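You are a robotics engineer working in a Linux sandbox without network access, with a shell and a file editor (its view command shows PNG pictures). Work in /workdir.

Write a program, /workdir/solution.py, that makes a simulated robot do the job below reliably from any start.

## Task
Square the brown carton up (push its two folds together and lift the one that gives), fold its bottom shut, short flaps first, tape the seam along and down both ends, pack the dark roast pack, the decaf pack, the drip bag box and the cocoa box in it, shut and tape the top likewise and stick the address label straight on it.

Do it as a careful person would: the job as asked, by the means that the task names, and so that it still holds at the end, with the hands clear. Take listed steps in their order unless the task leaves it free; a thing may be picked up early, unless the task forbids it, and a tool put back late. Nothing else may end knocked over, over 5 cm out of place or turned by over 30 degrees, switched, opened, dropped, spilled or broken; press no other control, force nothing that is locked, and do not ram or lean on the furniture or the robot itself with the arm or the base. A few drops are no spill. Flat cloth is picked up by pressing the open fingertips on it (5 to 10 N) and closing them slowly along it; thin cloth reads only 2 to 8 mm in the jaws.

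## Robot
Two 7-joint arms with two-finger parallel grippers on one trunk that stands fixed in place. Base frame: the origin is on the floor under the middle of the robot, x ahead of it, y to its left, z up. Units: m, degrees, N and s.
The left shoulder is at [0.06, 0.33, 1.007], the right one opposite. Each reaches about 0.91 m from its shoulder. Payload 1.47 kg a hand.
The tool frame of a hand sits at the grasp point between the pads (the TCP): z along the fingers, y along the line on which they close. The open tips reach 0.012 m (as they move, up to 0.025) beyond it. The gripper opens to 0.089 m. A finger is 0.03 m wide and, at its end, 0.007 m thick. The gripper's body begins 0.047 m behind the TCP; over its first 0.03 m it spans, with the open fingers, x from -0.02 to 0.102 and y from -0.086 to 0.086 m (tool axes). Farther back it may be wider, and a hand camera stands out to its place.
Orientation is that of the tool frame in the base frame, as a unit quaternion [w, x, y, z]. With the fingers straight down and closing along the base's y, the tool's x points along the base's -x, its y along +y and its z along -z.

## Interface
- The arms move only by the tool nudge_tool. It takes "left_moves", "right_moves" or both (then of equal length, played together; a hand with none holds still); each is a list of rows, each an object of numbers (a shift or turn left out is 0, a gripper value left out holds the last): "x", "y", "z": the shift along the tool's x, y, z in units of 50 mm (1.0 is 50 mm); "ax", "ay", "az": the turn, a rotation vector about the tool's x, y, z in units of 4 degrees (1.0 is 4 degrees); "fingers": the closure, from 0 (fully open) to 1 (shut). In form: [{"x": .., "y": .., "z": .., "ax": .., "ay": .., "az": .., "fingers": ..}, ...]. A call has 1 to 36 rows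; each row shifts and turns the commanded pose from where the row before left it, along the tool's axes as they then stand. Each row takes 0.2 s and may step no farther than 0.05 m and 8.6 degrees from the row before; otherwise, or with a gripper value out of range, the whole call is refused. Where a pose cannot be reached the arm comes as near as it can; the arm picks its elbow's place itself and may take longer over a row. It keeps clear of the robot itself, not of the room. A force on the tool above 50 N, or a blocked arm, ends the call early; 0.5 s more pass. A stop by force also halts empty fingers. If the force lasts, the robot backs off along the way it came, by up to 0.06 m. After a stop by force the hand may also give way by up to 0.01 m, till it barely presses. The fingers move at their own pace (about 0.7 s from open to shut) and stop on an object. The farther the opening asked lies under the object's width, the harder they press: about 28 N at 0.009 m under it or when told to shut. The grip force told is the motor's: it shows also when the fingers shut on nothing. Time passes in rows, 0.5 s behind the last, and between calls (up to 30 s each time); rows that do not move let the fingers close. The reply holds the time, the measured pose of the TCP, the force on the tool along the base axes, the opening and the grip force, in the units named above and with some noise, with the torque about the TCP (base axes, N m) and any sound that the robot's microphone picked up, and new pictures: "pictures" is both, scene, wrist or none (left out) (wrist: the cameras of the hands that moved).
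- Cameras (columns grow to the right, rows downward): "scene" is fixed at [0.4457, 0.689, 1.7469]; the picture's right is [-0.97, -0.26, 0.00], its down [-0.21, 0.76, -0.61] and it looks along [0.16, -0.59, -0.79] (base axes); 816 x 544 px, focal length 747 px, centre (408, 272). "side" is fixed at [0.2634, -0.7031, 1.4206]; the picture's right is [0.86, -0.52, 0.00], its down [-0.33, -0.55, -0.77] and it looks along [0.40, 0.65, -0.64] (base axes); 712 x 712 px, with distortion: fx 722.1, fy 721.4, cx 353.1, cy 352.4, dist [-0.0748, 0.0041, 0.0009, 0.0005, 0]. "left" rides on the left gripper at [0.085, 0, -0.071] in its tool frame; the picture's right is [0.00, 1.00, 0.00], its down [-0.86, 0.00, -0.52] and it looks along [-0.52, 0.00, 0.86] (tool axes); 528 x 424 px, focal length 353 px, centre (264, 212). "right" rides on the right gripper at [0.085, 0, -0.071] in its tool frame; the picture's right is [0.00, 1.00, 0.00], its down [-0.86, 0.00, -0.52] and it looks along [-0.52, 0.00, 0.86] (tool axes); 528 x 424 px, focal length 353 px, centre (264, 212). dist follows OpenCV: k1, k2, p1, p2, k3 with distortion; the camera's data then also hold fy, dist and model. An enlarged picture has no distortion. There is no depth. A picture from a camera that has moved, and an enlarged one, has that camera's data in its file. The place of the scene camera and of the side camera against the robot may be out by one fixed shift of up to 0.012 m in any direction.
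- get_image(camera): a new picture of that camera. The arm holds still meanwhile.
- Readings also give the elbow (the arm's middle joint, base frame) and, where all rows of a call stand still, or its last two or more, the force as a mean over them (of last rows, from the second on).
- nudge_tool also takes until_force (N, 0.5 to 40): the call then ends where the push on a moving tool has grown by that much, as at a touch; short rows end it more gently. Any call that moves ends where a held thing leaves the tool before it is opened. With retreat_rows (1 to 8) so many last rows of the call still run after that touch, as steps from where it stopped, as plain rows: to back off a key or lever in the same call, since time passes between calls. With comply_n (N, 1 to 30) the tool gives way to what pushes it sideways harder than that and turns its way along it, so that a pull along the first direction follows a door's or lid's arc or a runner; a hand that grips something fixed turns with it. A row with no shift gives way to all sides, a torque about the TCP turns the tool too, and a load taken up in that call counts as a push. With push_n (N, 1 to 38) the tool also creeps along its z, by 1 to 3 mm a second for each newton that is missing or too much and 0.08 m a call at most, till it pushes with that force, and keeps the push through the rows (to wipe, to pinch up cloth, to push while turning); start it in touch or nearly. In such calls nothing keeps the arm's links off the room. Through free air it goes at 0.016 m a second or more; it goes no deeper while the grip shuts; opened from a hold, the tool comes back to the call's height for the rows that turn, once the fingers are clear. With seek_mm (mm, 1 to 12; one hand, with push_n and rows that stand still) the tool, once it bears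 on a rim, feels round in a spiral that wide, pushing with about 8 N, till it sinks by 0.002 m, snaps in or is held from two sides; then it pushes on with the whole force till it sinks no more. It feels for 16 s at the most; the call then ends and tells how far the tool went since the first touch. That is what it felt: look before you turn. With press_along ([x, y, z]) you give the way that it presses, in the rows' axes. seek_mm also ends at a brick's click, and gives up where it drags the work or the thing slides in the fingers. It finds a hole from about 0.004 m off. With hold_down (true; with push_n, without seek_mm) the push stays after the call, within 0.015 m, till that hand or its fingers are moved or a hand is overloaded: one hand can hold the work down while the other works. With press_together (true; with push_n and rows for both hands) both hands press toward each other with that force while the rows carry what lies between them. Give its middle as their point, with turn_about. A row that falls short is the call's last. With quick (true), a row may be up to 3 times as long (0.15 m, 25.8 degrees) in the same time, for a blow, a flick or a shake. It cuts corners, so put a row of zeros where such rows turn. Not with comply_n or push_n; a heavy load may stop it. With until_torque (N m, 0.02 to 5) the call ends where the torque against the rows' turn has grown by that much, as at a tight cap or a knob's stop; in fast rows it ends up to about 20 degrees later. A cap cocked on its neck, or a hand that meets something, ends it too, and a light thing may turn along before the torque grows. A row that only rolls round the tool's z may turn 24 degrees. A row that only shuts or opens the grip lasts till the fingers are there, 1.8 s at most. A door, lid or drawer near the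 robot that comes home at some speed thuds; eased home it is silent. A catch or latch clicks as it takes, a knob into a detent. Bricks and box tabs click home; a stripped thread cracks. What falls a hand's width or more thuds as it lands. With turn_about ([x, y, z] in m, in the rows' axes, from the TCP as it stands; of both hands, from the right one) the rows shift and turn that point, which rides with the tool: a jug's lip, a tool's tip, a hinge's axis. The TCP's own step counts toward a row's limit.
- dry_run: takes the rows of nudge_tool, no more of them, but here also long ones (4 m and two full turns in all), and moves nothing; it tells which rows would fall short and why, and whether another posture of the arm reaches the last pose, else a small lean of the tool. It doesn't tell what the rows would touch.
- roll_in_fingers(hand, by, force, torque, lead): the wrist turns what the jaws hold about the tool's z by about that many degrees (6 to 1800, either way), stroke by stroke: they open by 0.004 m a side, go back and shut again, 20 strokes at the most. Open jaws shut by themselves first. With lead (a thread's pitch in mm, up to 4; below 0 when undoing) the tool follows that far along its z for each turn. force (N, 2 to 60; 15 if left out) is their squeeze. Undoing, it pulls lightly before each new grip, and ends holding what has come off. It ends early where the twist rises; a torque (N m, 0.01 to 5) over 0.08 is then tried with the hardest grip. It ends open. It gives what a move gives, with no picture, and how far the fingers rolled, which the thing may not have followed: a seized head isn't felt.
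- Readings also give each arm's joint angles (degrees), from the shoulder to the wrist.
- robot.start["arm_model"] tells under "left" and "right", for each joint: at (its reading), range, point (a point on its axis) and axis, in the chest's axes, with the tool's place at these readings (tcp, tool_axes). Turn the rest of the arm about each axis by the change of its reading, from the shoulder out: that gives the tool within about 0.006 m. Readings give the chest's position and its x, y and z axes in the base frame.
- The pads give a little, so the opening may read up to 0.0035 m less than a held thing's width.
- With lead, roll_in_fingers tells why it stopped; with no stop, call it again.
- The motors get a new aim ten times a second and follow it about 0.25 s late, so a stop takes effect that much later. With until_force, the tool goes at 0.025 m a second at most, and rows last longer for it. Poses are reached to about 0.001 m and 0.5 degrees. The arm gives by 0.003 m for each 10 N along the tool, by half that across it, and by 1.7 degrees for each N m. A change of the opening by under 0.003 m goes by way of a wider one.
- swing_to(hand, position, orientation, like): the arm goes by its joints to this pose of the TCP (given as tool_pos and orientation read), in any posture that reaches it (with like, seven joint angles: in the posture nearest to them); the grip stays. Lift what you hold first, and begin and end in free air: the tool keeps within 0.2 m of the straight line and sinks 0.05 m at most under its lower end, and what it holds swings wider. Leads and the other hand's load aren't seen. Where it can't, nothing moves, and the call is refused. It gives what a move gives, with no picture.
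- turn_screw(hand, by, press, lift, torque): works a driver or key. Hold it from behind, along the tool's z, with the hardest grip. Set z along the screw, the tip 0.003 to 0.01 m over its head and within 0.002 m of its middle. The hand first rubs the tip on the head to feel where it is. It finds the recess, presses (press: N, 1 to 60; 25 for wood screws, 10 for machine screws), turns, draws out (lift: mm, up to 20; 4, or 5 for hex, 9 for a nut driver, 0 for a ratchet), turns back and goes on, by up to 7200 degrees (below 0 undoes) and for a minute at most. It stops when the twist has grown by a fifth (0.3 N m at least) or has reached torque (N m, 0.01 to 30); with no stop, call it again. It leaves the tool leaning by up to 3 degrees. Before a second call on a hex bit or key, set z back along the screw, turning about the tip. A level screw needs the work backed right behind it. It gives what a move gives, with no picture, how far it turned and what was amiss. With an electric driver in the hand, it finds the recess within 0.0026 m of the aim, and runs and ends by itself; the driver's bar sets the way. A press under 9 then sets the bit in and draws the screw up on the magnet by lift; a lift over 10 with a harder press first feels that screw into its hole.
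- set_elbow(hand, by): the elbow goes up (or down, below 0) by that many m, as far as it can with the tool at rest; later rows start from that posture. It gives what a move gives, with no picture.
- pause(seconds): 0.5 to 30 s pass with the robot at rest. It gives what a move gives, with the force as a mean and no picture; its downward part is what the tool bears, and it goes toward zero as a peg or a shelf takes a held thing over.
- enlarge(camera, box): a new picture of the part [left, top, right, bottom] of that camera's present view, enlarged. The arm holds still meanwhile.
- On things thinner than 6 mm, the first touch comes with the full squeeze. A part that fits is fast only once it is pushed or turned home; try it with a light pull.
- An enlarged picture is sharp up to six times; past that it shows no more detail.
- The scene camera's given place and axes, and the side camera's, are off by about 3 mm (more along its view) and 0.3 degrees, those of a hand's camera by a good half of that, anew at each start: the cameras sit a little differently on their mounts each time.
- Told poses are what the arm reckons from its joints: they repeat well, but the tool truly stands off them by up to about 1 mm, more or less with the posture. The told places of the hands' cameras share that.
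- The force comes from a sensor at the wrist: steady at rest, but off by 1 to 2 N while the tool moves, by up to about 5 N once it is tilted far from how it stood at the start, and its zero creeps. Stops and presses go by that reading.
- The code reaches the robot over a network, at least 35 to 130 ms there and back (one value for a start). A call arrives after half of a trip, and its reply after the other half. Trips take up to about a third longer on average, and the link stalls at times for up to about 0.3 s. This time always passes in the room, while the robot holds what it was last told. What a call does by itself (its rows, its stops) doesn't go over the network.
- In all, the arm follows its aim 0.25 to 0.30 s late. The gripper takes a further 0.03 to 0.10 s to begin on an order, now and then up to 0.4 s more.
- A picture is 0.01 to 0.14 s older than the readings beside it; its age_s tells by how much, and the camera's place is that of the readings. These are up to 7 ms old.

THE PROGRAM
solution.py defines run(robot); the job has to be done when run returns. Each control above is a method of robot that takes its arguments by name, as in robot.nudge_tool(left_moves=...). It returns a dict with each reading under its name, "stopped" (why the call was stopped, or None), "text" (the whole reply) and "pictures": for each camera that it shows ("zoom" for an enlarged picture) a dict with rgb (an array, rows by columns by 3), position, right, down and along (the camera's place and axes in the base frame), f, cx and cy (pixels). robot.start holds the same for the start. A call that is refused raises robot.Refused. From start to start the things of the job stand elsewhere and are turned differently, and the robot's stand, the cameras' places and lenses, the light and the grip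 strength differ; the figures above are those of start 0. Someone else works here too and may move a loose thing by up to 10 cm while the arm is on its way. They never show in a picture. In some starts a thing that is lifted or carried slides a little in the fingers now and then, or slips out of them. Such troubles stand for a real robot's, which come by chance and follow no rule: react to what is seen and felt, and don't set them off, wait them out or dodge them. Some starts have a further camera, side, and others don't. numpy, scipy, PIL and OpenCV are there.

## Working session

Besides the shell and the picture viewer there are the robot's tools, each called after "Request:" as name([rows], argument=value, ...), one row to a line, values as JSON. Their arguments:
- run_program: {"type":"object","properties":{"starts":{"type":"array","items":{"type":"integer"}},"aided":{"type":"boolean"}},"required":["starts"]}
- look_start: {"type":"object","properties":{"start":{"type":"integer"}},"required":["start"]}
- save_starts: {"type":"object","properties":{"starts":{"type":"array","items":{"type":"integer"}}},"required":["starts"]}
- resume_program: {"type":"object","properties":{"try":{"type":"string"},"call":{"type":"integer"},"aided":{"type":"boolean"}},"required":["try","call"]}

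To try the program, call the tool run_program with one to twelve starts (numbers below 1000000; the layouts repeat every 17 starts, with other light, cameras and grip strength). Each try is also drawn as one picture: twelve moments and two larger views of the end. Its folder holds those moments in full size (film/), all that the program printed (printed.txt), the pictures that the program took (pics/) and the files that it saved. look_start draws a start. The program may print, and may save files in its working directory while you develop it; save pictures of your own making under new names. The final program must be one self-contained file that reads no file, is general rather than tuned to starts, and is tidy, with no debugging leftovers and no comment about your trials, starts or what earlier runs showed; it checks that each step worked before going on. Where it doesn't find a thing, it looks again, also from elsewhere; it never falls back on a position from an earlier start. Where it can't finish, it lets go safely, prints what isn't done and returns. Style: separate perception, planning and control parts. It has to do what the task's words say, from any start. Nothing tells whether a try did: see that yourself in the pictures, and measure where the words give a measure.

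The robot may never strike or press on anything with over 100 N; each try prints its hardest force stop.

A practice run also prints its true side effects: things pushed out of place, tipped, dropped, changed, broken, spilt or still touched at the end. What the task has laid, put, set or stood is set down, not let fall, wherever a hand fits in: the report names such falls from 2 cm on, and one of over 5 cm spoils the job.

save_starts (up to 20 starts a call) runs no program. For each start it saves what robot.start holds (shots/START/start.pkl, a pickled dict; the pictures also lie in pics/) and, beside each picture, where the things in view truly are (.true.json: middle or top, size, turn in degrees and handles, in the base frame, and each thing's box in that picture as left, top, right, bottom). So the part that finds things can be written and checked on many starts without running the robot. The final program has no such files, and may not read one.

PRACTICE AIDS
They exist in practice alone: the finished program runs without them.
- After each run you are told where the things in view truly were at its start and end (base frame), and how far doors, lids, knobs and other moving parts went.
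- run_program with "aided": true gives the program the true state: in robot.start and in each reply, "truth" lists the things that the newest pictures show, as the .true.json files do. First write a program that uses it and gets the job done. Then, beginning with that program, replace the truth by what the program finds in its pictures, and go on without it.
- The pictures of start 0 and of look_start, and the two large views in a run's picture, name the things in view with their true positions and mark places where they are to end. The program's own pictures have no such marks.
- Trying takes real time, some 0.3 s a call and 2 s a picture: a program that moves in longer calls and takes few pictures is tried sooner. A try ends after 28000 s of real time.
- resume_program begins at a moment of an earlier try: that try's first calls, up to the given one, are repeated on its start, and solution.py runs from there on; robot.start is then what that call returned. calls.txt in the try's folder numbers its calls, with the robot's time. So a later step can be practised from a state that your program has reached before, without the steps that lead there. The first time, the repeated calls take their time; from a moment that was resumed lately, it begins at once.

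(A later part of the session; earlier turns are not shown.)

```bash
cd /workdir; cat src/c_plan.py
```

```text
# ----------------------------------------------------------------------------------------------
# Planning: poses (point, axes) of the hands and paths made of them
# ----------------------------------------------------------------------------------------------
# The carton is worked on with its seam aslant: so the gun meets both end walls nearly head-on,
# within reach of the right arm, and the left arm stays out of its way.
WORK_YAW = -42.0
START_LEG, END_LEG = 0.048, 0.042       # how far down the end walls the roller goes
SHOULDERS = {hand: np.array([0.06, 0.33 * SIDE[hand], 1.007]) for hand in HANDS}
READY_POSTURE = [0.0, -33.0, 0.0, 135.0, 0.0, 58.0, 0.0]        # joint angles of either arm
ELBOW_OUT_POSTURE = [-35.0, 40.0, 45.0, 80.0, 80.0, 35.0, 100.0]   # of the right arm, before taping


def work_place(label):
    """Where the carton stands: before the robot, with room for a good between it and the feeder."""
    return Place((0.608, np.clip(label.point[1] - 0.31, -0.072, -0.036), TABLE), WORK_YAW)


def leaning(toward=0.0, tilt=0.0, camera=0.0):
    """Fingers down with the camera toward one azimuth, then the wrist leant toward another."""
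    return rot(heading(toward + 90), tilt) @ frame(-Z, heading(camera))


def shifted(pose, shift):
    return pose[0] + shift, pose[1]


def closure(width):
    return float(np.clip(1 - width / FULL_WIDTH, 0, 1))


def stretch(hand, pose):
    """The share of the arm's reach that a pose takes."""
    x, y, z = (pose[0] - SHOULDERS[hand]) @ pose[1]
    return math.hypot(math.hypot(x, y) - 0.076, z - 0.247) / 0.648


def raised(hand, pose, height, reach=0.975):
    """The pose moved up to a height, and leant toward the shoulder as far as the reach needs."""
    point = pose[0] * (1, 1, 0) + height * Z
    axis = heading(azimuth_of(SHOULDERS[hand] - point) + 90)
    poses = [(point, rot(axis, tilt) @ pose[1]) for tilt in range(0, 45, 3)]
    return next((pose for pose in poses if stretch(hand, pose) < reach), poses[-1])


def lifting_clear(hand, pose):
    """A path straight up from among the things."""
    heights = sweep(pose[0][2], max(pose[0][2] + 0.01, 1.10), 0.04)
    return [raised(hand, pose, height, 0.995) for height in heights]


def turning(hand, start, end):
    """A path between poses with the fingers down that does not wind the wrist up."""
    point = (start[0] + end[0]) / 2
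    outward = azimuth_of(point - SHOULDERS[hand])
    camera = outward + sum(wrap(azimuth_of(pose[1][:, 0]) - outward) for pose in (start, end)) / 2
    return [raised(hand, (point, leaning(camera=camera)), point[2]), end]


def ready_pose(hand):
    return np.array([0.45, 0.30 * SIDE[hand], 1.08]), leaning(180, 20)


def viewing(eye, target, up=Z):
    """The pose that puts a hand's camera at eye, looking at target."""
    along, down = frame(np.subtract(target, eye), -up).T[[2, 0]]
    axes = Rotation.from_matrix(np.column_stack([np.cross(down, along), down, along]) @ CAMERA_AXES.T).as_matrix()
    return eye - axes @ CAMERA_POINT, axes


def table_view(hand, aside=0.25):
    """A hand's camera high over its half of the table; the fingers hide only the table's edge."""
    return viewing(np.array([0.44, aside * SIDE[hand], 1.29]), (0.60, aside * SIDE[hand], TABLE), X)


def table_views(*hands, asides=(0.25, 0.45, 0.12)):
    return [{hand: table_view(hand, aside) for hand in hands} for aside in asides]


def close_view(hand, point):
    """A hand's camera nearly over a point, higher than the carton."""
    outward = unit((point - SHOULDERS[hand]) * (1, 1, 0))
    back = max(0.03, np.linalg.norm((point - SHOULDERS[hand])[:2]) - 0.62)
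    eye = (point - back * outward) * (1, 1, 0) + 1.15 * Z
    return viewing(eye, point - 0.02 * outward, outward)


def tape_views(box):
    """Each hand's camera looks at one end wall."""
    return {'left': viewing(box.at(-0.30, 0.06, 0.30), box.at(-0.13, 0, 0)),
            'right': viewing(box.at(0.22, -0.22, 0.30), box.at(0.11, 0, 0))}


def carton_view(hand, point):
    """A hand's camera looks down at the carton from its own side, over the fingers."""
    eye = np.array([0.41, point[1] + 0.24 * SIDE[hand], point[2] + 0.41])
    return viewing(eye, point + (eye - point) * (0.3, 0.3, 0) - 0.04 * Z, point - eye + Z)


def touching(point, normal, axes):
    """Shut fingertips, centred over point, just touch the face that has this outward normal."""
    middle = axes[:, 2] * TIP
    return point - middle + normal * ((middle - TIP_CORNERS @ axes.T) @ normal).max(), axes


def pivoting(point, normal, axes):
    """The foremost corner of the shut fingertips is at point."""
    corners = TIP_CORNERS[:4] @ axes.T
    return point - corners[np.argmin(corners @ normal)], axes


# Squaring up. The hinge is the crease on the table between the flat carton's two lower walls.

FOLD_HEIGHT = {'left': 0.0032, 'right': 0.010}       # where a fingertip bites into its fold
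SQUEEZE, OVERBEND = 0.022, 134


def hinge_of_flat(flat):
    return Place(flat.at(0, (SHORT - LONG) / 2) * (1, 1, 0) + TABLE * Z, flat.yaw)


def hinge_of_tube(tube, angle):
    return Place(tube.at(0, (SHORT - LONG * cos(angle)) / 2) * (1, 1, 0) + TABLE * Z, tube.yaw)


def tube_on(hinge):
    return Place(hinge.at(0, -SHORT / 2, END), hinge.yaw)


def squaring_slide(hinge):
    """How far the carton is drawn to the left while it opens, to end before the robot."""
    return float(np.clip(0.065 - hinge.point[1], 0.07, 0.17))


def fold_pose(hinge, hand, aside, height, tilt):
    axes = leaning(hinge.yaw + 90 * SIDE[hand], tilt, hinge.yaw)
    return hinge.at(0, aside, height + FOLD_HEIGHT[hand]) - axes @ (0, 0.006 * SIDE[hand], TIP), axes


def squeezing(hinge, gap, height=0.0):
    """The shut fingertips outside the two folds."""
    return {'left': fold_pose(hinge, 'left', LONG + gap, height, 12),
            'right': fold_pose(hinge, 'right', -SHORT - gap, height, 12)}


def unfolding(hinge, angle, slide):
    """The left fold is lifted by angle while it stays pushed toward the right one."""
    along, across = ramp(angle, (6, 0.022), (20, 0.0073), (80, 0.0073), (95, 0.0036)), ramp(angle, (0, 0), (20, 0.0014))
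    inward = along * cos(angle) + across * sin(angle)
    down = max(0, along * sin(angle) - across * cos(angle)) * min(1, angle / 20) / 3
    aside = ramp(angle, (30, 0), (90, slide))
    return {'left': fold_pose(hinge, 'left', aside + LONG * cos(angle) - inward, LONG * sin(angle) - down,
                              ramp(angle, (20, 12), (90, 45))),
            'right': fold_pose(hinge, 'right', aside - SHORT + max(0, inward), ramp(angle, (20, 0), (80, 0.002)),
                               ramp(angle, (20, 12), (80, 42)))}


def bending(hinge, angle, radius=0.2, gap=0.004):
    """The left fingertips on the left wall, which stands at this angle."""
    return fold_pose(hinge, 'left', radius * cos(angle) + gap * sin(angle), radius * sin(angle) - gap * cos(angle), 45)


def beside_wall(hinge, angle):
    point, axes = bending(hinge, angle)
    return raised('left', (point + 0.07 * Y - 0.02 * X, axes), point[2] + 0.08)


# Carrying the carton between both hands

CLAMP_ROLL = 15     # of the right hand, so that its wrist can turn the carton right over


def clamp_poses(box, gap, grip):
    """The open right hand square on one long wall and the left fingertip as a pivot opposite it."""
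    axes = box.axes @ rot(Y, CLAMP_ROLL) @ frame(Y, -Z)
    right = box.at(grip[0], -FLANK - gap - tip_length(FULL_WIDTH), grip[1]), axes
    toward = 90 + ramp(box.yaw, (-47, -8), (-15, 0))
    left = pivoting(box.at(grip[0], FLANK + gap, grip[1]), box.y, leaning(toward, 57, toward - 90))
    return {'left': left, 'right': right}


def clamp_approach(box, grip):
    """Where the hands come from, and go to, over the things on the table."""
    poses = clamp_poses(box, 0.02, grip)
    return {'left': shifted(poses['left'], 0.08 * (Y + Z) - 0.03 * X),
            'right': shifted(poses['right'], 0.10 * Z - 0.02 * box.y)}


def resting_height(pitch, bottom):
    """How high the middle of a carton on the table is; bottom is how far that end stands out."""
    upright = cos(pitch)
    return TABLE + END * abs(sin(pitch)) + (RIM * upright if upright > 0 else -bottom * upright)


def set_down(place):
    return place.lifted(resting_height(place.pitch, LID) - 0.001 - place.point[2])


def stand_up_path(tube, work):
    """From lying on a short wall to standing bottom-up at the work place, just off the table."""
    path = []
    for t in sweep(0, 1, 1 / 18):
        point = tube.point + t * (work.point - tube.point) * X
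        point[2] = resting_height(90 * t - 90, RIM) + ramp(t, (0, 0.015), (0.3, 0.03), (1, 0.055))
        path.append(Place(point, tube.yaw, 90 * t - 90))
    start, end = path[-1].point, work.point + (RIM + 0.055) * Z
    return path + [Place(start + min(1, 1.6 * t) * (end - start), tube.yaw + t * (work.yaw - tube.yaw))
                   for t in sweep(0, 1, 1 / 12)]


def turn_over_path(box, work):
    """From bottom-up to upright at the work place, just off the table."""
    path = []
    for t in sweep(0, 1, 1 / 36):
        point = box.point + min(1, 3 * t) * (work.point - box.point) - 0.04 * sin(180 * t) * box.x
        point[2] = resting_height(-180 * t, LID) + ramp(t, (0, 0.02), (0.1, 0.05))
        path.append(Place(point, box.yaw + min(1, 3 * t) * (work.yaw - box.yaw), -180 * t))
    return path


# Folding and holding the flaps

CREASE, SEAM_HOLD_WIDTH = 97, 0.066     # how far a short flap is bent; the jaws astride the seam


def short_flap_pose(box, end, angle, lift=0.0):
    """The right fingertips bear down on the edge of a short flap that is folded by angle."""
    inward = -end * box.x
    along, outer = Z * cos(angle) + inward * sin(angle), Z * sin(angle) - inward * cos(angle)
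    axes = leaning(box.yaw - 90, ramp(angle, (25, 20), (80, 5)), box.yaw)
    edge = (box.at(end * LONG / 2, 0, SHORT_HINGE) + along * (FLAP - ramp(angle, (50, 0), (95, 0.006)))
            + outer * CARD * min(1, 0.5 + angle / 10) + inward * ramp(angle, (0, 0), (5, 0.0015), (25, 0)))
    press = ramp(angle, (20, 0.007), (45, 0.0035), (90, 0.0023))
    return edge + (lift - press) * Z - axes @ (0, -0.006 * np.sign(axes[2, 1]), TIP), axes


def short_flaps_hold(box, height):
    """The open left hand bridges both short flaps, beside the right long flap's sweep."""
    axes = leaning(box.yaw + 180, ramp(height, (0.0, 0), (0.04, 4), (0.07, 10), (0.12, 16)), box.yaw + 90)
    along = ramp(height, (0.02, -0.015), (0.06, -0.002))
    return box.at(along, 0.03, SHORT_HINGE + CARD + height) - axes[:, 2] * tip_length(FULL_WIDTH), axes


def flap_hand(box, hand):
    return leaning(90, 45, 0) if hand == 'left' else leaning(box.yaw - 90, 45, box.yaw)


def long_flap_pose(box, hand, angle, gap):
    """A hand's fingertips over the outer face of its long flap, which is folded by angle."""
    inward, along = -SIDE[hand] * box.y, -0.03 if hand == 'left' else 0.0
    up, outer = Z * cos(angle) + inward * sin(angle), Z * sin(angle) - inward * cos(angle)
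    point = box.at(along, SIDE[hand] * SHORT / 2, LONG_HINGE) + up * ramp(angle, (40, 0.073), (90, 0.055))
    return touching(point + outer * (CARD + gap), outer, flap_hand(box, hand))


def beside_long_flap(box, hand):
    return shifted(long_flap_pose(box, hand, 0, 0.05 if hand == 'left' else 0.09), 0.06 * Z)


def seam_hold(box, height):
    """The half-open left hand astride the seam, on the half that the gun comes to last."""
    axes = leaning(box.yaw + 180, 25, box.yaw)
    return box.at(-0.05, 0, LID + height + 0.016 * sin(25)) - axes[:, 2] * tip_length(SEAM_HOLD_WIDTH), axes


def flank_hold(box, height):
    """The shut left hand on the left long flap, clear of the gun's track."""
    return touching(box.at(-0.03, 0.072, LID + height), Z, flap_hand(box, 'left'))


# The tape gun

GUN_OPENING = 0.055
GUN_WAYPOINT = np.array([0.57, -0.41, 1.09]), leaning(-90, 30)
GUN_RETURN = np.array([0.56, -0.38, 1.14]), leaning(-100, 40)
GUN_HANGING = np.array([0.57, -0.35, 1.22]), frame(Y, -Z)
GUN_STOP = np.array([0.558, -0.14, 1.12]), frame(-Y, X)          # the left hand, facing its side plate
GUN_PLATE = GUN_MIDDLE + GUN_GRIP[2] - TABLE                     # that plate, from the gripping TCP


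def gun_grasp(gun, height=0.0):
    """The hand round the gun's handle, leant toward its tail as far as the reach needs."""
    poses = [(gun.at(*GUN_GRIP) + TIP * (cos(tilt) - 1) * Z / 2, leaning(gun.yaw + 180, tilt, gun.yaw))
             for tilt in range(0, 36, 3)]
    grasp = next((pose for pose in poses if stretch('right', shifted(pose, 0.02 * Z)) < 0.987), poses[-1])
    poses = [shifted(grasp, height * Z - back * gun.x) for back in np.linspace(0, height, 11)]
    return next((pose for pose in poses if stretch('right', pose) < 0.987), poses[-1])


def gun_lifted(gun):
    return shifted(gun_grasp(gun, 0.2), -0.05 * gun.x)


class Track:
    """The right hand's poses that lead the gun's roller up one end wall, along the seam and down
    the other. Depth is how far the roller is aimed into the card; swing leans the gun toward the
    start wall."""

    START_SWING, END_SWING = 62, -72

    def __init__(self, box):
        self.box, self.roller = box, (GUN_ROLLER - GUN_GRIP) * (1, -1, -1)

    def lengthen(self, early):
        """Allow for a roller that has met the start wall sooner than planned."""
        self.roller[0] += early / sin(self.START_SWING)

    def pose(self, x, z, swing):
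        axes = self.box.axes @ rot(Y, swing) @ frame(Y, -Z)
        return self.box.at(x, 0, z) - axes @ self.roller, axes

    def above(self):
        return self.pose(0.05, LID + 0.12, 0)

    def before(self):
        return self.pose(END + 0.045, LID + 0.08, 35)

    def after(self):
        return self.pose(-END - 0.06, LID + 0.05, -10)

    def start_wall(self, down, depth):
        return self.pose(END + ROLLER_RADIUS - depth, LID - down, self.START_SWING)

    def top(self, x, depth):
        return self.pose(x, LID + ROLLER_RADIUS - depth, 0)

    def end_wall(self, down, depth, swing=None):
        swing = ramp(down, (0.006, -56), (0.016, self.END_SWING)) if swing is None else swing
        return self.pose(-END - ROLLER_RADIUS + depth, LID - down, swing)

    def corner(self, side, rise, depth, swing):
        radius = ROLLER_RADIUS + 0.003 - depth
        return self.pose(side * (END - 0.003 + radius * cos(rise)), LID - 0.003 + radius * sin(rise), swing)

    def first_corner(self, wall_depth, top_depth):
        return [self.corner(1, rise, ramp(rise, (0, wall_depth), (30, top_depth)),
                            ramp(rise, (15, self.START_SWING), (90, 10))) for rise in sweep(0, 90, 10)]

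    def second_corner(self, top_depth, wall_depth):
        return [self.corner(-1, rise, ramp(rise, (45, wall_depth), (90, top_depth)),
                            ramp(rise, (0, -50), (45, -20), (90, 0))) for rise in sweep(90, 0, 10)]


# The goods: where they may lie, how they are slid aside and how they are picked up

BACK_OF_TABLE = Block.standing((1.08, 0.0), 0, (0.4, 2.0, 0.4))      # where the leaflet stands


def hand_points(pose, width):
    """Points all over a hand."""
    half = width / 2
    parts = [((-0.037, -0.052, -0.19), (0.037, 0.052, -0.047)), ((-0.058, -0.03, -0.12), (0.108, 0.03, -0.066)),
             ((-0.018, -0.055 - 0.36 * width, -0.09), (0.018, 0.055 + 0.36 * width, -0.05))]
    for side in (-1, 1):
        parts += [((-0.016, side * half, -0.012), (0.016, side * (half + 0.013), tip_length(width))),
                  ((-0.018, side * half, -0.05), (0.018, side * (half + 0.024), -0.012))]
    points = np.concatenate([np.stack(np.meshgrid(*np.linspace(low, high, 5).T), -1).reshape(-1, 3) for low, high in parts])
    return pose[0] + points @ pose[1].T


def fits(hand, pose, width, obstacles, margin=0.005):
    """The arm reaches the pose, its wrist is not wound up, and the hand touches nothing."""
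    outward = azimuth_of(pose[0] - SHOULDERS[hand])
    if stretch(hand, pose) > 0.994 or abs(wrap(azimuth_of(pose[1][:, 0]) - outward)) > 135:
        return False
    points = hand_points(pose, width)
    return all(block.distance(points) > margin for block in obstacles)


def share_out(goods):
    """The hand for each good: the left one takes the two that lie on the left."""
    names = sorted(goods, key=lambda name: -goods[name].point[1])
    return dict(zip(names, ('left', 'left', 'right', 'right')))


def carton_block(box):
    return Block.standing(box.point, box.yaw, (2 * END, 2 * FLANK, box.point[2] + RIM - TABLE))


def feeder_block(label):
    return Block.standing(label.at(0.028), label.yaw, (0.12, 0.12, FEEDER_TOP - TABLE))


def label_block(label):
    return Block.standing(label.point, label.yaw, (LABEL_LENGTH, LABEL_WIDTH, FEEDER_TOP + 0.003 - TABLE))


def gun_blocks(gun):
    return [Block.standing(gun.at(-0.12, -0.026), gun.yaw, (0.14, 0.025, 0.045)),
            Block.standing(gun.at(0.032, -0.008), gun.yaw, (0.175, 0.126, 0.058))]


def work_room(flat, work, gun):
    """The parts of the table that must be free to square up and turn the carton and to take the gun."""
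    return [Block.standing(flat.point, flat.yaw, (0.06, LONG + SHORT + 0.10, 0.1)),
            Block.standing(gun.at(*GUN_GRIP), gun.yaw, (0.05, 0.10, 0.1)),
            Block.standing(work.point, work.yaw, (2 * END + 0.08, 2 * FLANK + 0.08, 0.1)),
            Block.standing(work.at(0, -0.2), work.yaw, (0.21, 0.3, 0.1))]


STACK_GRIP, STACK_GAP = 0.041, 0.007      # from the carton's middle: a packing hand, a good's inner end
GOOD_GRIP_DEPTH, GOOD_GRIP_PLAY = 0.008, 0.016


def good_grasp(good, camera):
    """The hand over the good, with its camera toward one end: the hand's back then clears the carton."""
    offset = good.size[0] / 2 + STACK_GAP - STACK_GRIP
    point = good.point + offset * heading(camera) + (good.size[2] / 2 - GOOD_GRIP_DEPTH) * Z
    return point, leaning(camera=camera)


def find_grasp(hand, good, obstacles):
    """A free grasp from which the good can be lifted straight up, or None."""
    if any(good.clearance(block) < 0.002 for block in obstacles if block.top > good.top + 0.02):
        return None
    outward = azimuth_of(good.point - SHOULDERS[hand])
    for camera in sorted((good.yaw, good.yaw + 180), key=lambda azimuth: abs(wrap(azimuth - outward))):
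        if fits(hand, good_grasp(good, camera), good.size[1] + GOOD_GRIP_PLAY, obstacles + [BACK_OF_TABLE]):
            return good_grasp(good, camera)
    return None


def find_slide(hand, good, in_the_way, obstacles, acceptable):
    """The shortest slide over the table to an acceptable place: the pose of shut fingertips on
    the good's top and their shift, or None."""
    inward = azimuth_of(SHOULDERS[hand] - good.point)
    presses = [touching(good.at(z=good.size[2] / 2), Z, leaning(toward, tilt, inward + 180))
               for toward, tilt in ((inward, 0), (inward, 20), (inward, 38), (90 * SIDE[hand], 25))]
    presses = [pose for pose in presses if fits(hand, pose, 0, obstacles)]
    near = [(block, min(0.008, good.clearance(block) - 0.001)) for block in in_the_way]
    directions = list(range(0, 360, 15))
    for length in sweep(0.01, 0.3, 0.01):
        found = []
        for direction in directions[:]:
            shift = length * heading(direction)
            there = good.moved(shift)
            if any(there.clearance(block) < least for block, least in near):
                directions.remove(direction)
            elif (there.outline()[:, 0].min() > TABLE_EDGE + 0.002 and abs(there.point[1]) < 0.5
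                  and acceptable(there) and acceptable(good.moved(shift * (1 + 0.012 / length)))):
                found += [(min(there.clearance(block) for block in obstacles), pose, shift * (1 + 0.008 / length))
                          for pose in presses if fits(hand, shifted(pose, shift), 0, obstacles)][:1]
        if found:
            return max(found, key=lambda option: option[0])[1:]
    return None


def find_clearing(hand, good, solid, label, flat, work, room):
    """A slide that takes a good out of the work room, if possible to where it can be picked up."""
    obstacles = solid + [label_block(label)]
    later = obstacles + [carton_block(Place(work.point + LID * Z, work.yaw))]

    def outside(there):
        return all(there.clearance(block) > 0 for block in room)

    def handy(there):
        return outside(there) and find_grasp(hand, there, later) is not None

    in_the_way = solid + [flat, BACK_OF_TABLE]
    return (find_slide(hand, good, in_the_way, obstacles, handy)
            or find_slide(hand, good, in_the_way, obstacles, outside))


def carton_floor(box):
    return box.point[2] - SHORT_HINGE + CARD / 2


def good_in_stack(box, hand, good, packed):
    """Where a hand sets a good down: each hand has one end of the carton, and the good's x, like
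    the hand's camera, points to the other end."""
    good = Block.standing(box.at(-SIDE[hand] * (good.size[0] / 2 + STACK_GAP)), box.yaw + 90 - 90 * SIDE[hand], good.size)
    below = [other.top for other in packed
             if good.clearance(Block.standing(other.point, other.yaw, other.size - (0.024, 0.01, 0))) < 0]
    return good.moved((max(below + [carton_floor(box)]) - TABLE) * Z)


def stack_entry(box, hand, good):
    """The hand comes down clear of the end wall, and then moves toward it."""
    return shifted(good_grasp(good, good.yaw), SIDE[hand] * 0.018 * box.x)


# The label is pinched by the end that overhangs the feeder, and goes on the left flap

LABEL_PINCH, LABEL_ASIDE = 0.017, 0.045
LABEL_WAYPOINT = np.array([0.60, 0.34, 1.02]), leaning(180, 70)


def label_hold(label, tilt, ahead=0.0, height=0.0):
    """The left fingertips round the near end of a label that lies at this place."""
    axes = frame(label.x * cos(tilt) - Z * sin(tilt), -label.y)
    return label.at(LABEL_PINCH - LABEL_LENGTH / 2 + ahead, 0, height) - TIP * axes[:, 2], axes


def label_spot(box):
    return Place(box.at(0, LABEL_ASIDE, LID), box.yaw)


def label_laying(spot, height):
    """The label's far end rests where it belongs while its near end is held at this height."""
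    free = LABEL_LENGTH - LABEL_PINCH
    ahead = free - math.sqrt(free ** 2 - min(height, 0.05) ** 2)
    return label_hold(spot, ramp(height, (0.012, 27), (0.05, 20)), ahead, height)


def label_dab(spot, x, y, height):
    return touching(spot.at(x, y, height), Z, leaning(spot.yaw - 90, 15, spot.yaw + 90))
```

```bash
cd /workdir; cat src/d_ctrl.py src/dev.py src/x11.py
```

```text
# ----------------------------------------------------------------------------------------------
# Control
# ----------------------------------------------------------------------------------------------
STIFFNESS = 1150.0      # N/m, of a hand that is aimed into something firm


class Arms:
    """Moves the hands along paths given in the base frame and keeps the newest readings."""

    def __init__(self, robot):
        self.robot, self.readings, self.sounds = robot, robot.start, ''
        self.aim = {hand: self.pose(hand) for hand in HANDS}
        self.carrying = dict.fromkeys(HANDS, False)

    def pose(self, hand):
        w, x, y, z = self.readings[hand + '_orientation']
        return np.array(self.readings[hand + '_tool_pos']), Rotation.from_quat([x, y, z, w]).as_matrix()

    def force(self, hand):
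        return np.array(self.readings[hand + '_wrist_force'])

    def squeeze(self, along):
        """The mean push on the two hands from something between them, with the sensors' offsets."""
        return (self.force('left') - self.force('right')) @ along / 2

    def width(self, hand):
        return self.readings[hand + '_width']

    def rebase(self, *hands):
        """Count further moves from the measured pose."""
        for hand in hands or HANDS:
            self.aim[hand] = self.pose(hand)

    def settle(self, *hands):
        """Come to rest in free air and take out the arm's sag and drift."""
        self.wait(0.5)
        self.rebase(*hands)

    def _call(self, control, **arguments):
        try:
            self.readings = getattr(self.robot, control)(**arguments)
        except self.robot.Refused as refusal:
            raise Trouble('the robot refused a move: %s' % refusal) from refusal
        self.sounds += ' %s' % self.readings.get('heard', '')
        return self.readings

    def _cut_up(self, paths, step, turn):
        """The paths in equal numbers of poses that are each one row apart."""
        poses = {hand: [self.aim[hand]] for hand in paths}
        for goals in zip(*paths.values()):
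            legs = {hand: (*poses[hand][-1], goal[0] - poses[hand][-1][0],
                           Rotation.from_matrix(poses[hand][-1][1].T @ goal[1]).as_rotvec())
                    for hand, goal in zip(paths, goals)}
            count = max(max(np.linalg.norm(shift) / step, math.degrees(np.linalg.norm(spin)) / turn)
                        for _, _, shift, spin in legs.values())
            for hand, (point, axes, shift, spin) in legs.items():
                poses[hand] += [(point + t * shift, axes @ Rotation.from_rotvec(t * spin).as_matrix())
                                for t in sweep(0, 1, 1 / max(count - 1e-3, 1))]
        return {hand: poses[hand][1:] for hand in paths}

    @staticmethod
    def _row(before, after):
        shift = before[1].T @ (after[0] - before[0]) / 0.05
        spin = np.degrees(Rotation.from_matrix(before[1].T @ after[1]).as_rotvec()) / 4
        return dict(zip(('x', 'y', 'z', 'ax', 'ay', 'az'), map(float, (*shift, *spin))))

    def move(self, paths, step=0.04, turn=8.0, widths=None, guard=None):
        """Play paths ({hand: [pose, ...]}) together. With guard, stop and return False where the
        push grows by that force."""
        poses = self._cut_up(paths, step, turn)
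        widths = widths or {}
        while any(poses.values()):
            call = {} if guard is None else {'until_force': guard}
            for hand, path in poses.items():
                rows = [self._row(*pair) for pair in zip([self.aim[hand]] + path, path[:36])]
                if hand in widths:
                    rows[0]['fingers'] = closure(widths[hand])
                call[hand + '_moves'] = rows
            stopped = self._call('nudge_tool', **call)['stopped'] or ''
            if any('out of reach' in key for key in self.readings):
                self.rebase(*poses)
                raise OutOfReach('a pose is out of reach')
            if not stopped:
                self.aim.update({hand: path[:36][-1] for hand, path in poses.items()})
                poses = {hand: path[36:] for hand, path in poses.items()}
                continue
            aims = dict(self.aim)
            self.rebase()
            if 'left the tool' in stopped:
                poses = self._cut_up(self._rest(stopped, poses, aims), step, turn)
            elif guard is not None and 'limit' not in stopped and 'blocked' not in stopped:
                return False
            else:
                raise Trouble('the arm was ' + stopped.split(';')[0])
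        return True

    def _rest(self, stopped, poses, aims):
        """A call has stopped because something has left a hand. Where the hand only pressed on it,
        gives the paths to go on with; a stop also slackens the other hand, which is aimed anew."""
        row, hand = re.search(r'row (\d+) \((\w+) hand', stopped).groups()
        if self.carrying[hand]:
            self.carrying[hand] = False
            raise Trouble('it has slipped out of the fingers')
        count = max(map(len, poses.values()))
        return {hand: poses.get(hand, [aims[hand]] * count)[min(int(row), count - 1):] for hand in HANDS}

    def go(self, hand, *path, width=None, **options):
        return self.move({hand: path}, widths=None if width is None else {hand: width}, **options)

    def go_both(self, *path, **options):
        """Like go, for a path of {hand: pose}."""
        return self.move({hand: [poses[hand] for poses in path] for hand in path[0]}, **options)

    def shift(self, hand, shift, **options):
        return self.go(hand, shifted(self.aim[hand], shift), **options)

    def feel(self, hand, pose_at, normal, depth, deepest, force):
        """Go to ever deeper poses until a face pushes back; gives that depth and the push."""
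        free = self.force(hand)
        while depth <= deepest:
            self.go(hand, pose_at(depth), step=0.005)
            push = (self.force(hand) - free) @ normal
            if push > force:
                return depth, push
            depth += 0.003
        raise Trouble('the %s hand has met nothing' % hand)

    def slide(self, hand, press, shift):
        """Draw a thing over the table with the shut fingertips, which touch its top at press."""
        self.go(hand, raised(hand, press, 1.02), shifted(press, 0.03 * Z), width=0)
        self.settle(hand)
        depth, push = self.feel(hand, lambda depth: shifted(press, -depth * Z), Z, -0.002, 0.02, 2.0)
        bearing = shifted(press, -(depth + (6.5 - push) / STIFFNESS) * Z)
        self.go(hand, bearing, bearing, shifted(bearing, shift), step=0.008)
        self.go(hand, shifted(press, shift + 0.012 * Z), step=0.008)
        self.go(hand, raised(hand, shifted(press, shift), 1.02))

    def set_elbow(self, hand, height):
        self._call('set_elbow', hand=hand, by=float(height - self.readings[hand + '_elbow'][2]))
        self.rebase(hand)

    def grip(self, hand, width):
        self._call('nudge_tool', **{hand + '_moves': [{'fingers': closure(width)}]})
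        return self.width(hand)

    def release(self, hand, width):
        self.carrying[hand] = False
        self.grip(hand, width)

    def wait(self, seconds):
        self._call('pause', seconds=seconds)

    def swing(self, hand, pose, angles):
        """Go through free air to a pose, in the posture nearest to these joint angles."""
        x, y, z, w = map(float, Rotation.from_matrix(pose[1]).as_quat())
        self._call('swing_to', hand=hand, position=pose[0].tolist(), orientation=[w, x, y, z], like=angles)
        self.rebase(hand)

    def home(self, *hands):
        """Bring the hands from free air to their ready poses, and unwind the arms there."""
        with suppress(OutOfReach):
            self.go_both({hand: ready_pose(hand) for hand in hands or HANDS})
        for hand in hands or HANDS:
            self.rebase(hand)
            if np.abs(np.subtract(self.readings[hand + '_joint angles'], READY_POSTURE)).max() > 25:
                self.swing(hand, ready_pose(hand), READY_POSTURE)

    def picture(self, camera):
        try:
            return self.robot.get_image(camera=camera)['pictures'][camera]
        except self.robot.Refused as refusal:
            raise Trouble('there is no picture: %s' % refusal) from refusal


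# ---- development overlay
import time,builtins,pickle,traceback
_LOGF=open('log.txt','w')
def log(*a): builtins.print(*a,file=_LOGF,flush=True)
def print(*a): log('PRINT',*a); builtins.print('[%d]'%LOG['n'],*a)
np.set_printoptions(precision=4, suppress=True, linewidth=200)
def fm(v,n): return '['+' '.join('%.*f'%(n,x) for x in v)+']'
T={}; LOG={'t0':time.time(),'n':0}
WATCH=list(GOODS)+['red tape gun','address label']
def _note(r):
    for t in r.get('truth',[]) or []:
        n=t['name'].replace('brown carton ',''); old=T.get(n); T[n]=dict(t,clock=LOG['n'])
        if old and n in WATCH and np.linalg.norm(np.subtract(t['centre'],old['centre']))>0.002:
            log('      MOVED',n,fm(np.array(old['centre'])*1000,0),'->',fm(np.array(t['centre'])*1000,0),'yaw %.0f tilt %.0f'%(t['yaw'],t['tilt']),'since',old['clock'])
def cstate():
    if 'brown carton' not in T: return ''
    c=T['brown carton']
    return 'C%s y%.0f t%.0f '%(fm(np.array(c['centre'])*1000,0),c['yaw'],c['tilt'])+' '.join('%s=%.0f'%(''.join(w[0] for w in n.replace('back','k').split()[:2]),t['now']) for n,t in sorted(T.items()) if 'now' in t and n not in('left wall','back wall') and abs(t['now'])>2)
_call0=Arms._call
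def _call(s,control,**a):
    r=_call0(s,control,**a); LOG['n']+=1; LOG['clock']=r['clock']
    hs=[h for h in HANDS if h+'_moves' in a or a.get('hand')==h]
    odd=' '.join('%s'%str(r[k])[:110] for k in r if 'reach' in k or k in('heard','stopped') and r[k])
    log('%d t%.1f/%.0f '%(LOG['n'],r['clock'],time.time()-LOG['t0'])+' | '.join('%s%s F%s w%.0f q%s'%(h[0],fm(s.pose(h)[0]*1000,0),fm(s.force(h),1),s.width(h)*1000,fm(r[h+'_joint angles'],0)) for h in hs),('!! '+odd) if odd else '')
    _note(r); c=cstate()
    if c!=LOG.get('c'): log('      ',c); LOG['c']=c
    return r
Arms._call=_call
def _pic(s,camera):
    r=s.robot.get_image(camera=camera); LOG['n']+=1; log(LOG['n'],'t%.1f/%.0f'%(s.readings['clock'],time.time()-LOG['t0']),'pic',camera,LOG.get('tag')); _note(r); log('      ',cstate()); p=r['pictures'][camera]
    pickle.dump(dict(p,rgb=cv2.imencode('.png',np.ascontiguousarray(p['rgb']))[1],tag=LOG.get('tag'),camera=camera,truth=r.get('truth'),T=dict(T),clock=s.readings['clock'],width=s.readings.get(camera+'_width'),pose=s.pose(camera) if camera in HANDS else None),open('d_%03d_%s.pkl'%(LOG['n'],camera),'wb'))
    return p
Arms.picture=_pic
def _n(s,t,h='right'):
    a=s.arms; p,R=a.pose(h); q,Q=a.aim[h]
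    log('      #',t,'dev',fm(Q.T@(p-q)*1000,1),fm(np.degrees(Rotation.from_matrix(Q.T@R).as_rotvec()),1),'tq',fm(R.T@a.readings[h+'_wrist_torque'],2),'el',fm(a.readings[h+'_elbow'],2))
Step.note=_n
def fresh(n,k=4): return n in T and T[n]['clock']>=LOG['n']-k
def true_carton(guess,shape):
    c=T['brown carton']; ang=[T[n]['now'] if n!='back wall' else 180-T[n]['now'] for n in('left wall','right wall','back wall') if fresh(n)]
    skew=(ang[0]-90) if ang else 0
    if shape is TUBE:
        yaw=wrap(c['yaw']+90,180); b=Place(np.array(c['centre'])-0.0968*heading(yaw+90),yaw,-90); b.point[2]=TABLE+END; b.skew=skew; return b
    yaw=WORK_YAW+wrap(c['yaw']-WORK_YAW,180); p=Place(c['centre'],yaw)
    if fresh('back wall'): m=(np.array(c['centre'])+np.array(T['back wall']['centre']))/2
    else: m=min((p.at(0,s*0.0968,0) for s in(-1,1)),key=lambda q:np.linalg.norm((q-guess.point)[:2]))
    m[2]=shape.middle; b=Place(m,yaw); b.skew=skew; return b
_find_carton=find_carton; _best_fit=best_fit
def best_fit(fits,least):
    fits=list(fits); LOG['sup']=max([f[1] for f in fits],default=0); return _best_fit(fits,least)
def shape_name(shape): return 'TUBE' if shape is TUBE else next(o.name+'.'+n for o in(BOTTOM,TOP) for n,v in vars(o).items() if v is shape)
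def find_carton(views,guesses):
    b=_find_carton(views,guesses)
    if b is None: print('   NO FIT',shape_name(guesses[0][0]),'sup %.2f'%LOG['sup']); return b
    if 'brown carton' not in T:
        log('   fit',shape_name(b.shape),fm(b.point*1000,0),'%.1f skew %.1f'%(b.yaw,b.skew),fm(b.flaps.values(),0),'sup %.2f'%LOG['sup']); return b
    t=true_carton(b,b.shape); e=t.axes.T@(b.point-t.point)*1000; ey=wrap(b.yaw-t.yaw,180)
    log('   fit err',shape_name(b.shape),fm(e,1),'%.1f'%ey,'skew %.1f/%.1f'%(b.skew,t.skew),fm(b.flaps.values(),0),'sup %.2f'%LOG['sup'])
    if np.linalg.norm(e)>6 or abs(ey)>3: print('   BAD FIT',shape_name(b.shape),fm(e,1),'%.1f'%ey,'sup %.2f'%LOG['sup'])
    return b
def _tagged(name,tag):
    f=getattr(Scene,name)
    def g(s,*a,**k):
        old=LOG.get('tag'); LOG['tag']=tag(*a); log('   >',LOG['tag'])
        try: r=f(s,*a,**k)
        finally: LOG['tag']=old
        if isinstance(r,Place): log('   <',fm(r.point*1000,0),'%.1f'%r.yaw,'skew %.1f'%getattr(r,'skew',0))
        return r
    setattr(Scene,name,g)
_tagged('see_good',lambda n:'good '+n); _tagged('see_gun',lambda:'gun'); _tagged('see_label',lambda:'label'); _tagged('see_flat',lambda:'flat'); _tagged('see_carton',lambda *g:'carton '+shape_name(g[0][0]))
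_carry0=Step.carry_out
def _carry(s):
    LOG['tag']=s.text; log('=== STEP',s.text,'call',LOG['n']); d0=s.done
    def done():
        r=d0(); log('   done?',r)
        if not r: print('   not done:',s.text)
        return r
    s.done=done
    return _carry0(s)
Step.carry_out=_carry
_let_go0=Step.let_go
def _let_go(s):
    s.arms.picture('scene'); return _let_go0(s)
Step.let_go=_let_go
_run0=run
def whole(robot):
    _note(robot.start); _run0(robot); print('t%.0f wall %.0f'%(LOG.get('clock',0),time.time()-LOG['t0']))
def run(robot): whole(robot)
```

```bash
cd /workdir; sed -n 1,360p src/e_job.py
```

```text
# ----------------------------------------------------------------------------------------------
# Looking: takes the cameras to their viewpoints and keeps what is known of the table
# ----------------------------------------------------------------------------------------------
class Scene:
    def __init__(self, arms):
        self.arms, self.greys = arms, {}
        self.flat = self.box = self.gun = self.label = None
        self.work = self.gun_place = None       # where the carton is worked on, and where the gun belongs
        self.goods, self.hand_for, self.packed = {}, {}, []
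        self.views = []

    def view(self, hand):
        view = View(self.arms.picture(hand), self.arms.width(hand), self.greys.get(hand))
        self.greys[hand] = view.grey
        return view

    def views_from(self, poses):
        self.arms.go_both(poses, widths=dict.fromkeys(poses, FULL_WIDTH))
        self.views = [self.view(hand) for hand in poses]
        return self.views

    def look(self, what, find, *viewpoints):
        """Go to one viewpoint ({hand: pose}) after the other until find sees the thing."""
        for poses in viewpoints:
            found = find(self.views_from(poses))
            if found is not None:
                return found
        raise Trouble('%s cannot be found' % what)

    def see_all(self):
        views = []

        def find(new_views):
            views.extend(new_views)
            found = [find_flat(views), find_gun(views), find_label(views)] + [find_good(views, name) for name in GOODS]
            return None if None in found else found

        self.flat, self.gun, self.label, *goods = self.look('a thing of the job', find, *table_views(*HANDS))
        self.goods = dict(zip(GOODS, goods))
        self.hand_for, self.work = share_out(self.goods), work_place(self.label)

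    def see_flat(self):
        self.flat = self.look('the flat carton', find_flat, *table_views(*HANDS, asides=(0.2, 0.3)))
        return self.flat

    def lies_flat(self, near):
        return find_flat(self.views_from({hand: carton_view(hand, near.point) for hand in HANDS})) is not None

    def see_good(self, name):
        hand = self.hand_for[name]
        self.goods[name] = self.look('the ' + name, lambda views: find_good(views, name),
                                     {hand: close_view(hand, self.goods[name].point)}, *table_views(*HANDS))
        return self.goods[name]

    def see_gun(self):
        self.gun = self.look('the tape gun', find_gun, {'right': close_view('right', self.gun.at(-0.03))},
                             *table_views('right'))
        return self.gun

    def see_label(self):
        self.label = self.look('the label', find_label, {'left': close_view('left', self.label.point)},
                               *table_views('left'))
        return self.label

    def see_carton(self, *guesses, hands=HANDS):
        """Guesses are (shape, place), the likeliest first."""
        shape, near = guesses[0]
        middle = near.point * (1, 1, 0) + shape.middle * Z
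        self.box = self.look('the carton', lambda views: find_carton(views, guesses),
                             {hand: carton_view(hand, middle) for hand in hands}, *table_views(*hands))
        self.arms.home(*hands)
        return self.box

    def solids(self, but):
        """What stands on the table, but for one good and the carton."""
        return ([good for name, good in self.goods.items() if name != but]
                + gun_blocks(self.gun) + [feeder_block(self.label)])


# ----------------------------------------------------------------------------------------------
# The job
# ----------------------------------------------------------------------------------------------
class Step:
    """A step of the job: act makes one try at it, and done looks whether it has worked."""

    TRIES = 3
    NEEDED = True       # the later steps depend on it

    def __init__(self, scene, text):
        self.scene, self.arms, self.text = scene, scene.arms, text

    def act(self):
        raise NotImplementedError

    def done(self):
        raise NotImplementedError

    def put_back(self):
        """Set down what a hand still carries."""

    def let_go(self):
        """Lift both hands clear, empty them and bring them home."""
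        arms = self.arms
        arms.rebase()
        for hand in sorted(HANDS, key=lambda hand: -arms.aim[hand][0][2]):
            with suppress(OutOfReach):
                arms.go(hand, *lifting_clear(hand, arms.aim[hand]), step=0.02)
        if any(arms.carrying.values()):
            self.put_back()
        arms.home()

    def give_up(self):
        """Let go; tells whether the hands have come clear."""
        try:
            self.let_go()
        except Trouble as trouble:
            print('The hands stay where they are: %s.' % trouble)
            return False
        return True

    def carry_out(self):
        for _ in range(self.TRIES):
            try:
                self.act()
            except Trouble as trouble:
                print('While %s: %s.' % (self.text, trouble))
                self.let_go()
            if self.done():
                return
        raise Trouble('it has not worked in %d tries' % self.TRIES)


class Survey(Step):
    def act(self):
        for hand in sorted(HANDS, key=lambda hand: SIDE[hand] * self.arms.aim[hand][0][1]):
            self.arms.swing(hand, table_view(hand), READY_POSTURE)
        self.scene.see_all()

    def done(self):
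        return self.scene.work is not None


class Squaring(Step):
    TRIES = 4

    def __init__(self, scene):
        super().__init__(scene, 'squaring the carton up')
        self.hinge = None       # of the opened carton

    def act(self):
        if self.hinge is None:
            self.make_room()
            self.open_up(hinge_of_flat(self.scene.see_flat()))
        else:
            self.bend_again(self.scene.box)

    def done(self):
        if self.hinge is not None and self.scene.lies_flat(tube_on(self.hinge)):
            self.hinge = None
        return self.hinge is not None and -5 < self.scene.see_carton((TUBE, tube_on(self.hinge))).skew < 16

    def make_room(self):
        """Slide the goods away from where the hands and the carton have to go."""
        def in_the_way():
            return [name for name, good in scene.goods.items() if min(good.clearance(block) for block in room) < -0.002]

        scene = self.scene
        room = work_room(scene.flat, scene.work, scene.gun)
        for _ in range(3):
            for name in in_the_way():
                good, hand = scene.see_good(name), scene.hand_for[name]
                slide = find_clearing(hand, good, scene.solids(name), scene.label, scene.flat, scene.work, room)
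                if slide is not None and name in in_the_way():
                    self.arms.slide(hand, *slide)
                    scene.see_good(name)
        if in_the_way():
            raise Trouble('the %s is in the way' % in_the_way()[0])

    def lift_fold(self, hinge):
        """Push the folds together and lift the left one; the hands feel whether it comes along."""
        arms = self.arms
        arms.go_both({hand: raised(hand, pose, 1.02) for hand, pose in squeezing(hinge, 0.02).items()},
                     squeezing(hinge, 0.012, 0.06), widths=dict.fromkeys(HANDS, 0))
        arms.settle()
        if not arms.go_both(squeezing(hinge, 0.01), guard=10):
            raise Trouble('there is no room beside the folds')
        free = arms.squeeze(hinge.y)
        arms.go_both(squeezing(hinge, -SQUEEZE), step=0.002)
        arms.go_both(*[unfolding(hinge, angle, 0) for angle in sweep(0, 10, 1)])
        #N self.note('squeeze %.1f' % (arms.squeeze(hinge.y) - free))
        if arms.squeeze(hinge.y) - free < 8:
            raise Trouble('the fold does not give')
        arms.go_both(*[unfolding(hinge, angle, 0) for angle in sweep(10, 30, 2.5)])
        #N self.note('squeeze2 %.1f' % (arms.squeeze(hinge.y) - free))
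        if arms.squeeze(hinge.y) - free < 2:
            raise Trouble('the fold has slipped off the fingertips')

    def open_up(self, hinge):
        arms, slide = self.arms, squaring_slide(hinge)
        self.lift_fold(hinge)
        arms.go_both(*[unfolding(hinge, angle, slide) for angle in sweep(30, 96, 2.5)])
        arms.go('right', *[shifted(arms.aim['right'], up * Z - aside * hinge.y)
                           for aside, up in ((0.03, 0.01), (0.06, 0.08), (0.14, 0.22))], step=0.025)
        self.hinge = Place(hinge.at(0, slide), hinge.yaw)
        self.overbend([bending(self.hinge, angle, ramp(angle, (113, 0.222), (124, 0.2)),
                               ramp(angle, (110, 0), (115, 0.004))) for angle in sweep(96, OVERBEND, 2.5)], 15)

    def bend_again(self, tube):
        if tube.skew > 0:
            raise Trouble('the walls lean too far past square')
        self.hinge = hinge_of_tube(tube, 90 + tube.skew)
        self.arms.go('left', beside_wall(self.hinge, 75 + tube.skew), width=0)
        self.overbend([bending(self.hinge, angle) for angle in sweep(72 + tube.skew, OVERBEND, 3)], 12)

    def overbend(self, path, seconds):
        """Hold the walls well past square, so that they spring back to square."""
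        arms = self.arms
        arms.go('left', *path)
        arms.wait(seconds)
        arms.go('left', *[bending(self.hinge, angle) for angle in sweep(OVERBEND, 62, 4)], beside_wall(self.hinge, 62))
        arms.home()


class Carrying(Step):
    """A step in which the carton is turned between both hands."""

    def clamp(self, box, grip):
        """Close in on the long walls; gives the gap that squeezes them firmly enough."""
        arms = self.arms
        arms.go_both(clamp_approach(box, grip), clamp_poses(box, 0.02, grip), widths={'left': 0, 'right': FULL_WIDTH})
        arms.settle()
        free, gap = arms.squeeze(box.y), 0.002
        while gap > -0.03:
            arms.go_both(clamp_poses(box, gap, grip), step=0.006)
            squeeze = arms.squeeze(box.y) - free
            if squeeze > 9:
                return gap
            gap -= max(0.001, (10.5 - max(squeeze, 4)) / 1300)
        raise Trouble('the hands have not met the carton')

    def carry(self, box, path, grip):
        def follow(places, gap, **options):
            self.arms.go_both(*[clamp_poses(place, gap, grip) for place in places], **options)

        gap, down = self.clamp(box, grip), set_down(path[-1])
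        follow([box.lifted(0.012)] + path, gap, step=0.015, turn=6)
        follow([down.lifted(0.014)], gap, step=0.015)
        follow([down], gap, step=0.004)
        follow([down], gap + 0.014, step=0.004)
        self.arms.go_both(clamp_poses(down, 0.02, grip), clamp_approach(down, grip))
        self.arms.home()


class StandingUp(Carrying):
    def act(self):
        self.carry(self.scene.box, stand_up_path(self.scene.box, self.scene.work), (0.025, -0.01))

    def done(self):
        scene = self.scene
        return scene.see_carton((BOTTOM.open, scene.work), (TUBE, scene.box), (TUBE, scene.work)).shape is BOTTOM.open


class TurningOver(Carrying):
    def act(self):
        self.carry(self.scene.box, turn_over_path(self.scene.box, self.scene.work), (0, -0.02))

    def done(self):
        """The bottom's tape now shows at the foot of the near end wall."""
        scene = self.scene
        if tape_on_leg(scene.see_carton((TOP.open, scene.work)), scene.views[0], -1, -1) > CLEAR_TAPE:
            return True
        if tape_on_seam(scene.see_carton((BOTTOM.shut, scene.box)), scene.views[0]) < CLEAR_TAPE:
            raise Trouble('the carton lies on its side')
        return False


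class Folding(Step):
    def __init__(self, scene, opening):
        super().__init__(scene, 'folding its %s shut' % opening.name)
        self.opening = opening

    def act(self):
        arms, box = self.arms, self.scene.box
        if box.shape is self.opening.open:
            self.fold_short_flaps()
        else:
            arms.go('right', beside_long_flap(box, 'right'), width=0)
            self.fold_long_flap('right')
        arms.go('left', beside_long_flap(box, 'left'), width=0)
        self.fold_long_flap('left')
        arms.wait(2)
        arms.go_both(*[{hand: long_flap_pose(box, hand, angle, gap) for hand in HANDS}
                       for angle, gap in [(angle, 0) for angle in sweep(96, 36, 12)] + [(25, 0.07)]])
        arms.home()

    def done(self):
        shapes = self.opening.folded, self.opening.half_folded, self.opening.open
        box = self.scene.see_carton(*[(shape, self.scene.box) for shape in shapes])
        return box.shape is self.opening.folded and min(box.flaps.values()) > 35

    def fold_short_flaps(self):
        """Crease both, then hold them down until the right long flap lies over them."""
        arms, box = self.arms, self.scene.box
        arms.go('right', (box.at(-0.05, -0.16, RIM + 0.06), short_flap_pose(box, -1, 0)[1]), width=0)
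        for end in (-1, 1):
            self.crease_short_flap(end)
        arms.go('right', beside_long_flap(box, 'right'))
        arms.go('left', shifted(short_flaps_hold(box, 0.12), 0.12 * Y), short_flaps_hold(box, 0.12), width=FULL_WIDTH)
        arms.go('left', *[short_flaps_hold(box, height) for height in sweep(0.12, -0.008, 0.013)])
        self.fold_long_flap('right')
        arms.go('left', short_flaps_hold(box, 0.03), short_flaps_hold(box, 0.07), short_flaps_hold(box, 0.125))

    def crease_short_flap(self, end):
        arms, box = self.arms, self.scene.box
        arms.go('right', short_flap_pose(box, end, 0, 0.035))
        arms.settle('right')
        arms.go('right', short_flap_pose(box, end, 0, 0.011))
        arms.go('right', short_flap_pose(box, end, 0), step=0.004)
        arms.go('right', *[short_flap_pose(box, end, angle) for angle in sweep(0, CREASE, 5)])
        arms.go('right', *[short_flap_pose(box, end, angle, 0.003 + (CREASE - angle) * 0.0002)
                           for angle in sweep(CREASE, 50, 10)], short_flap_pose(box, end, 45, 0.05))

    def fold_long_flap(self, hand):
        arms, box = self.arms, self.scene.box
        arms.go(hand, long_flap_pose(box, hand, 0, 0.008))
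        if not arms.go(hand, *[long_flap_pose(box, hand, angle, -0.003) for angle in (0, 8, 16, 24)], guard=14):
            arms.go(hand, long_flap_pose(box, hand, 0, 0.02))
            raise Trouble('a long flap is jammed')
        arms.go(hand, *[long_flap_pose(box, hand, angle, -0.003) for angle in sweep(24, 90, 7)],
                long_flap_pose(box, hand, 90, -0.012), step=0.012)


class GunStep(Step):
    """A step in which the right hand carries the tape gun."""

    def put_back(self):
        self.return_gun()

    def take_gun(self):
        arms, scene = self.arms, self.scene
        gun = scene.see_gun()
        arms.go('right', gun_grasp(gun, 0.15), gun_grasp(gun, 0.07), width=GUN_OPENING)
        arms.settle('right')
        near = find_gun([scene.view('right')], gun)
        if near is None or near.gap_to(gun) > 0.012:
            raise Trouble('the gun is no longer where it was')
        scene.gun_place = scene.gun_place or gun
        if not arms.go('right', gun_grasp(gun), guard=12) or not 0.017 < arms.grip('right', 0) < 0.027:
            arms.grip('right', GUN_OPENING)
            raise Trouble('the fingers have missed the handle')
        arms.carrying['right'] = True
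        arms.go('right', gun_grasp(gun, 0.02), gun_lifted(gun), step=0.02)

    def return_gun(self):
        arms, gun = self.arms, self.scene.gun_place
        if arms.aim['right'][0][2] > 1.05:
            arms.go('right', GUN_RETURN)
        arms.go('right', gun_lifted(gun), gun_grasp(gun, 0.14))
```

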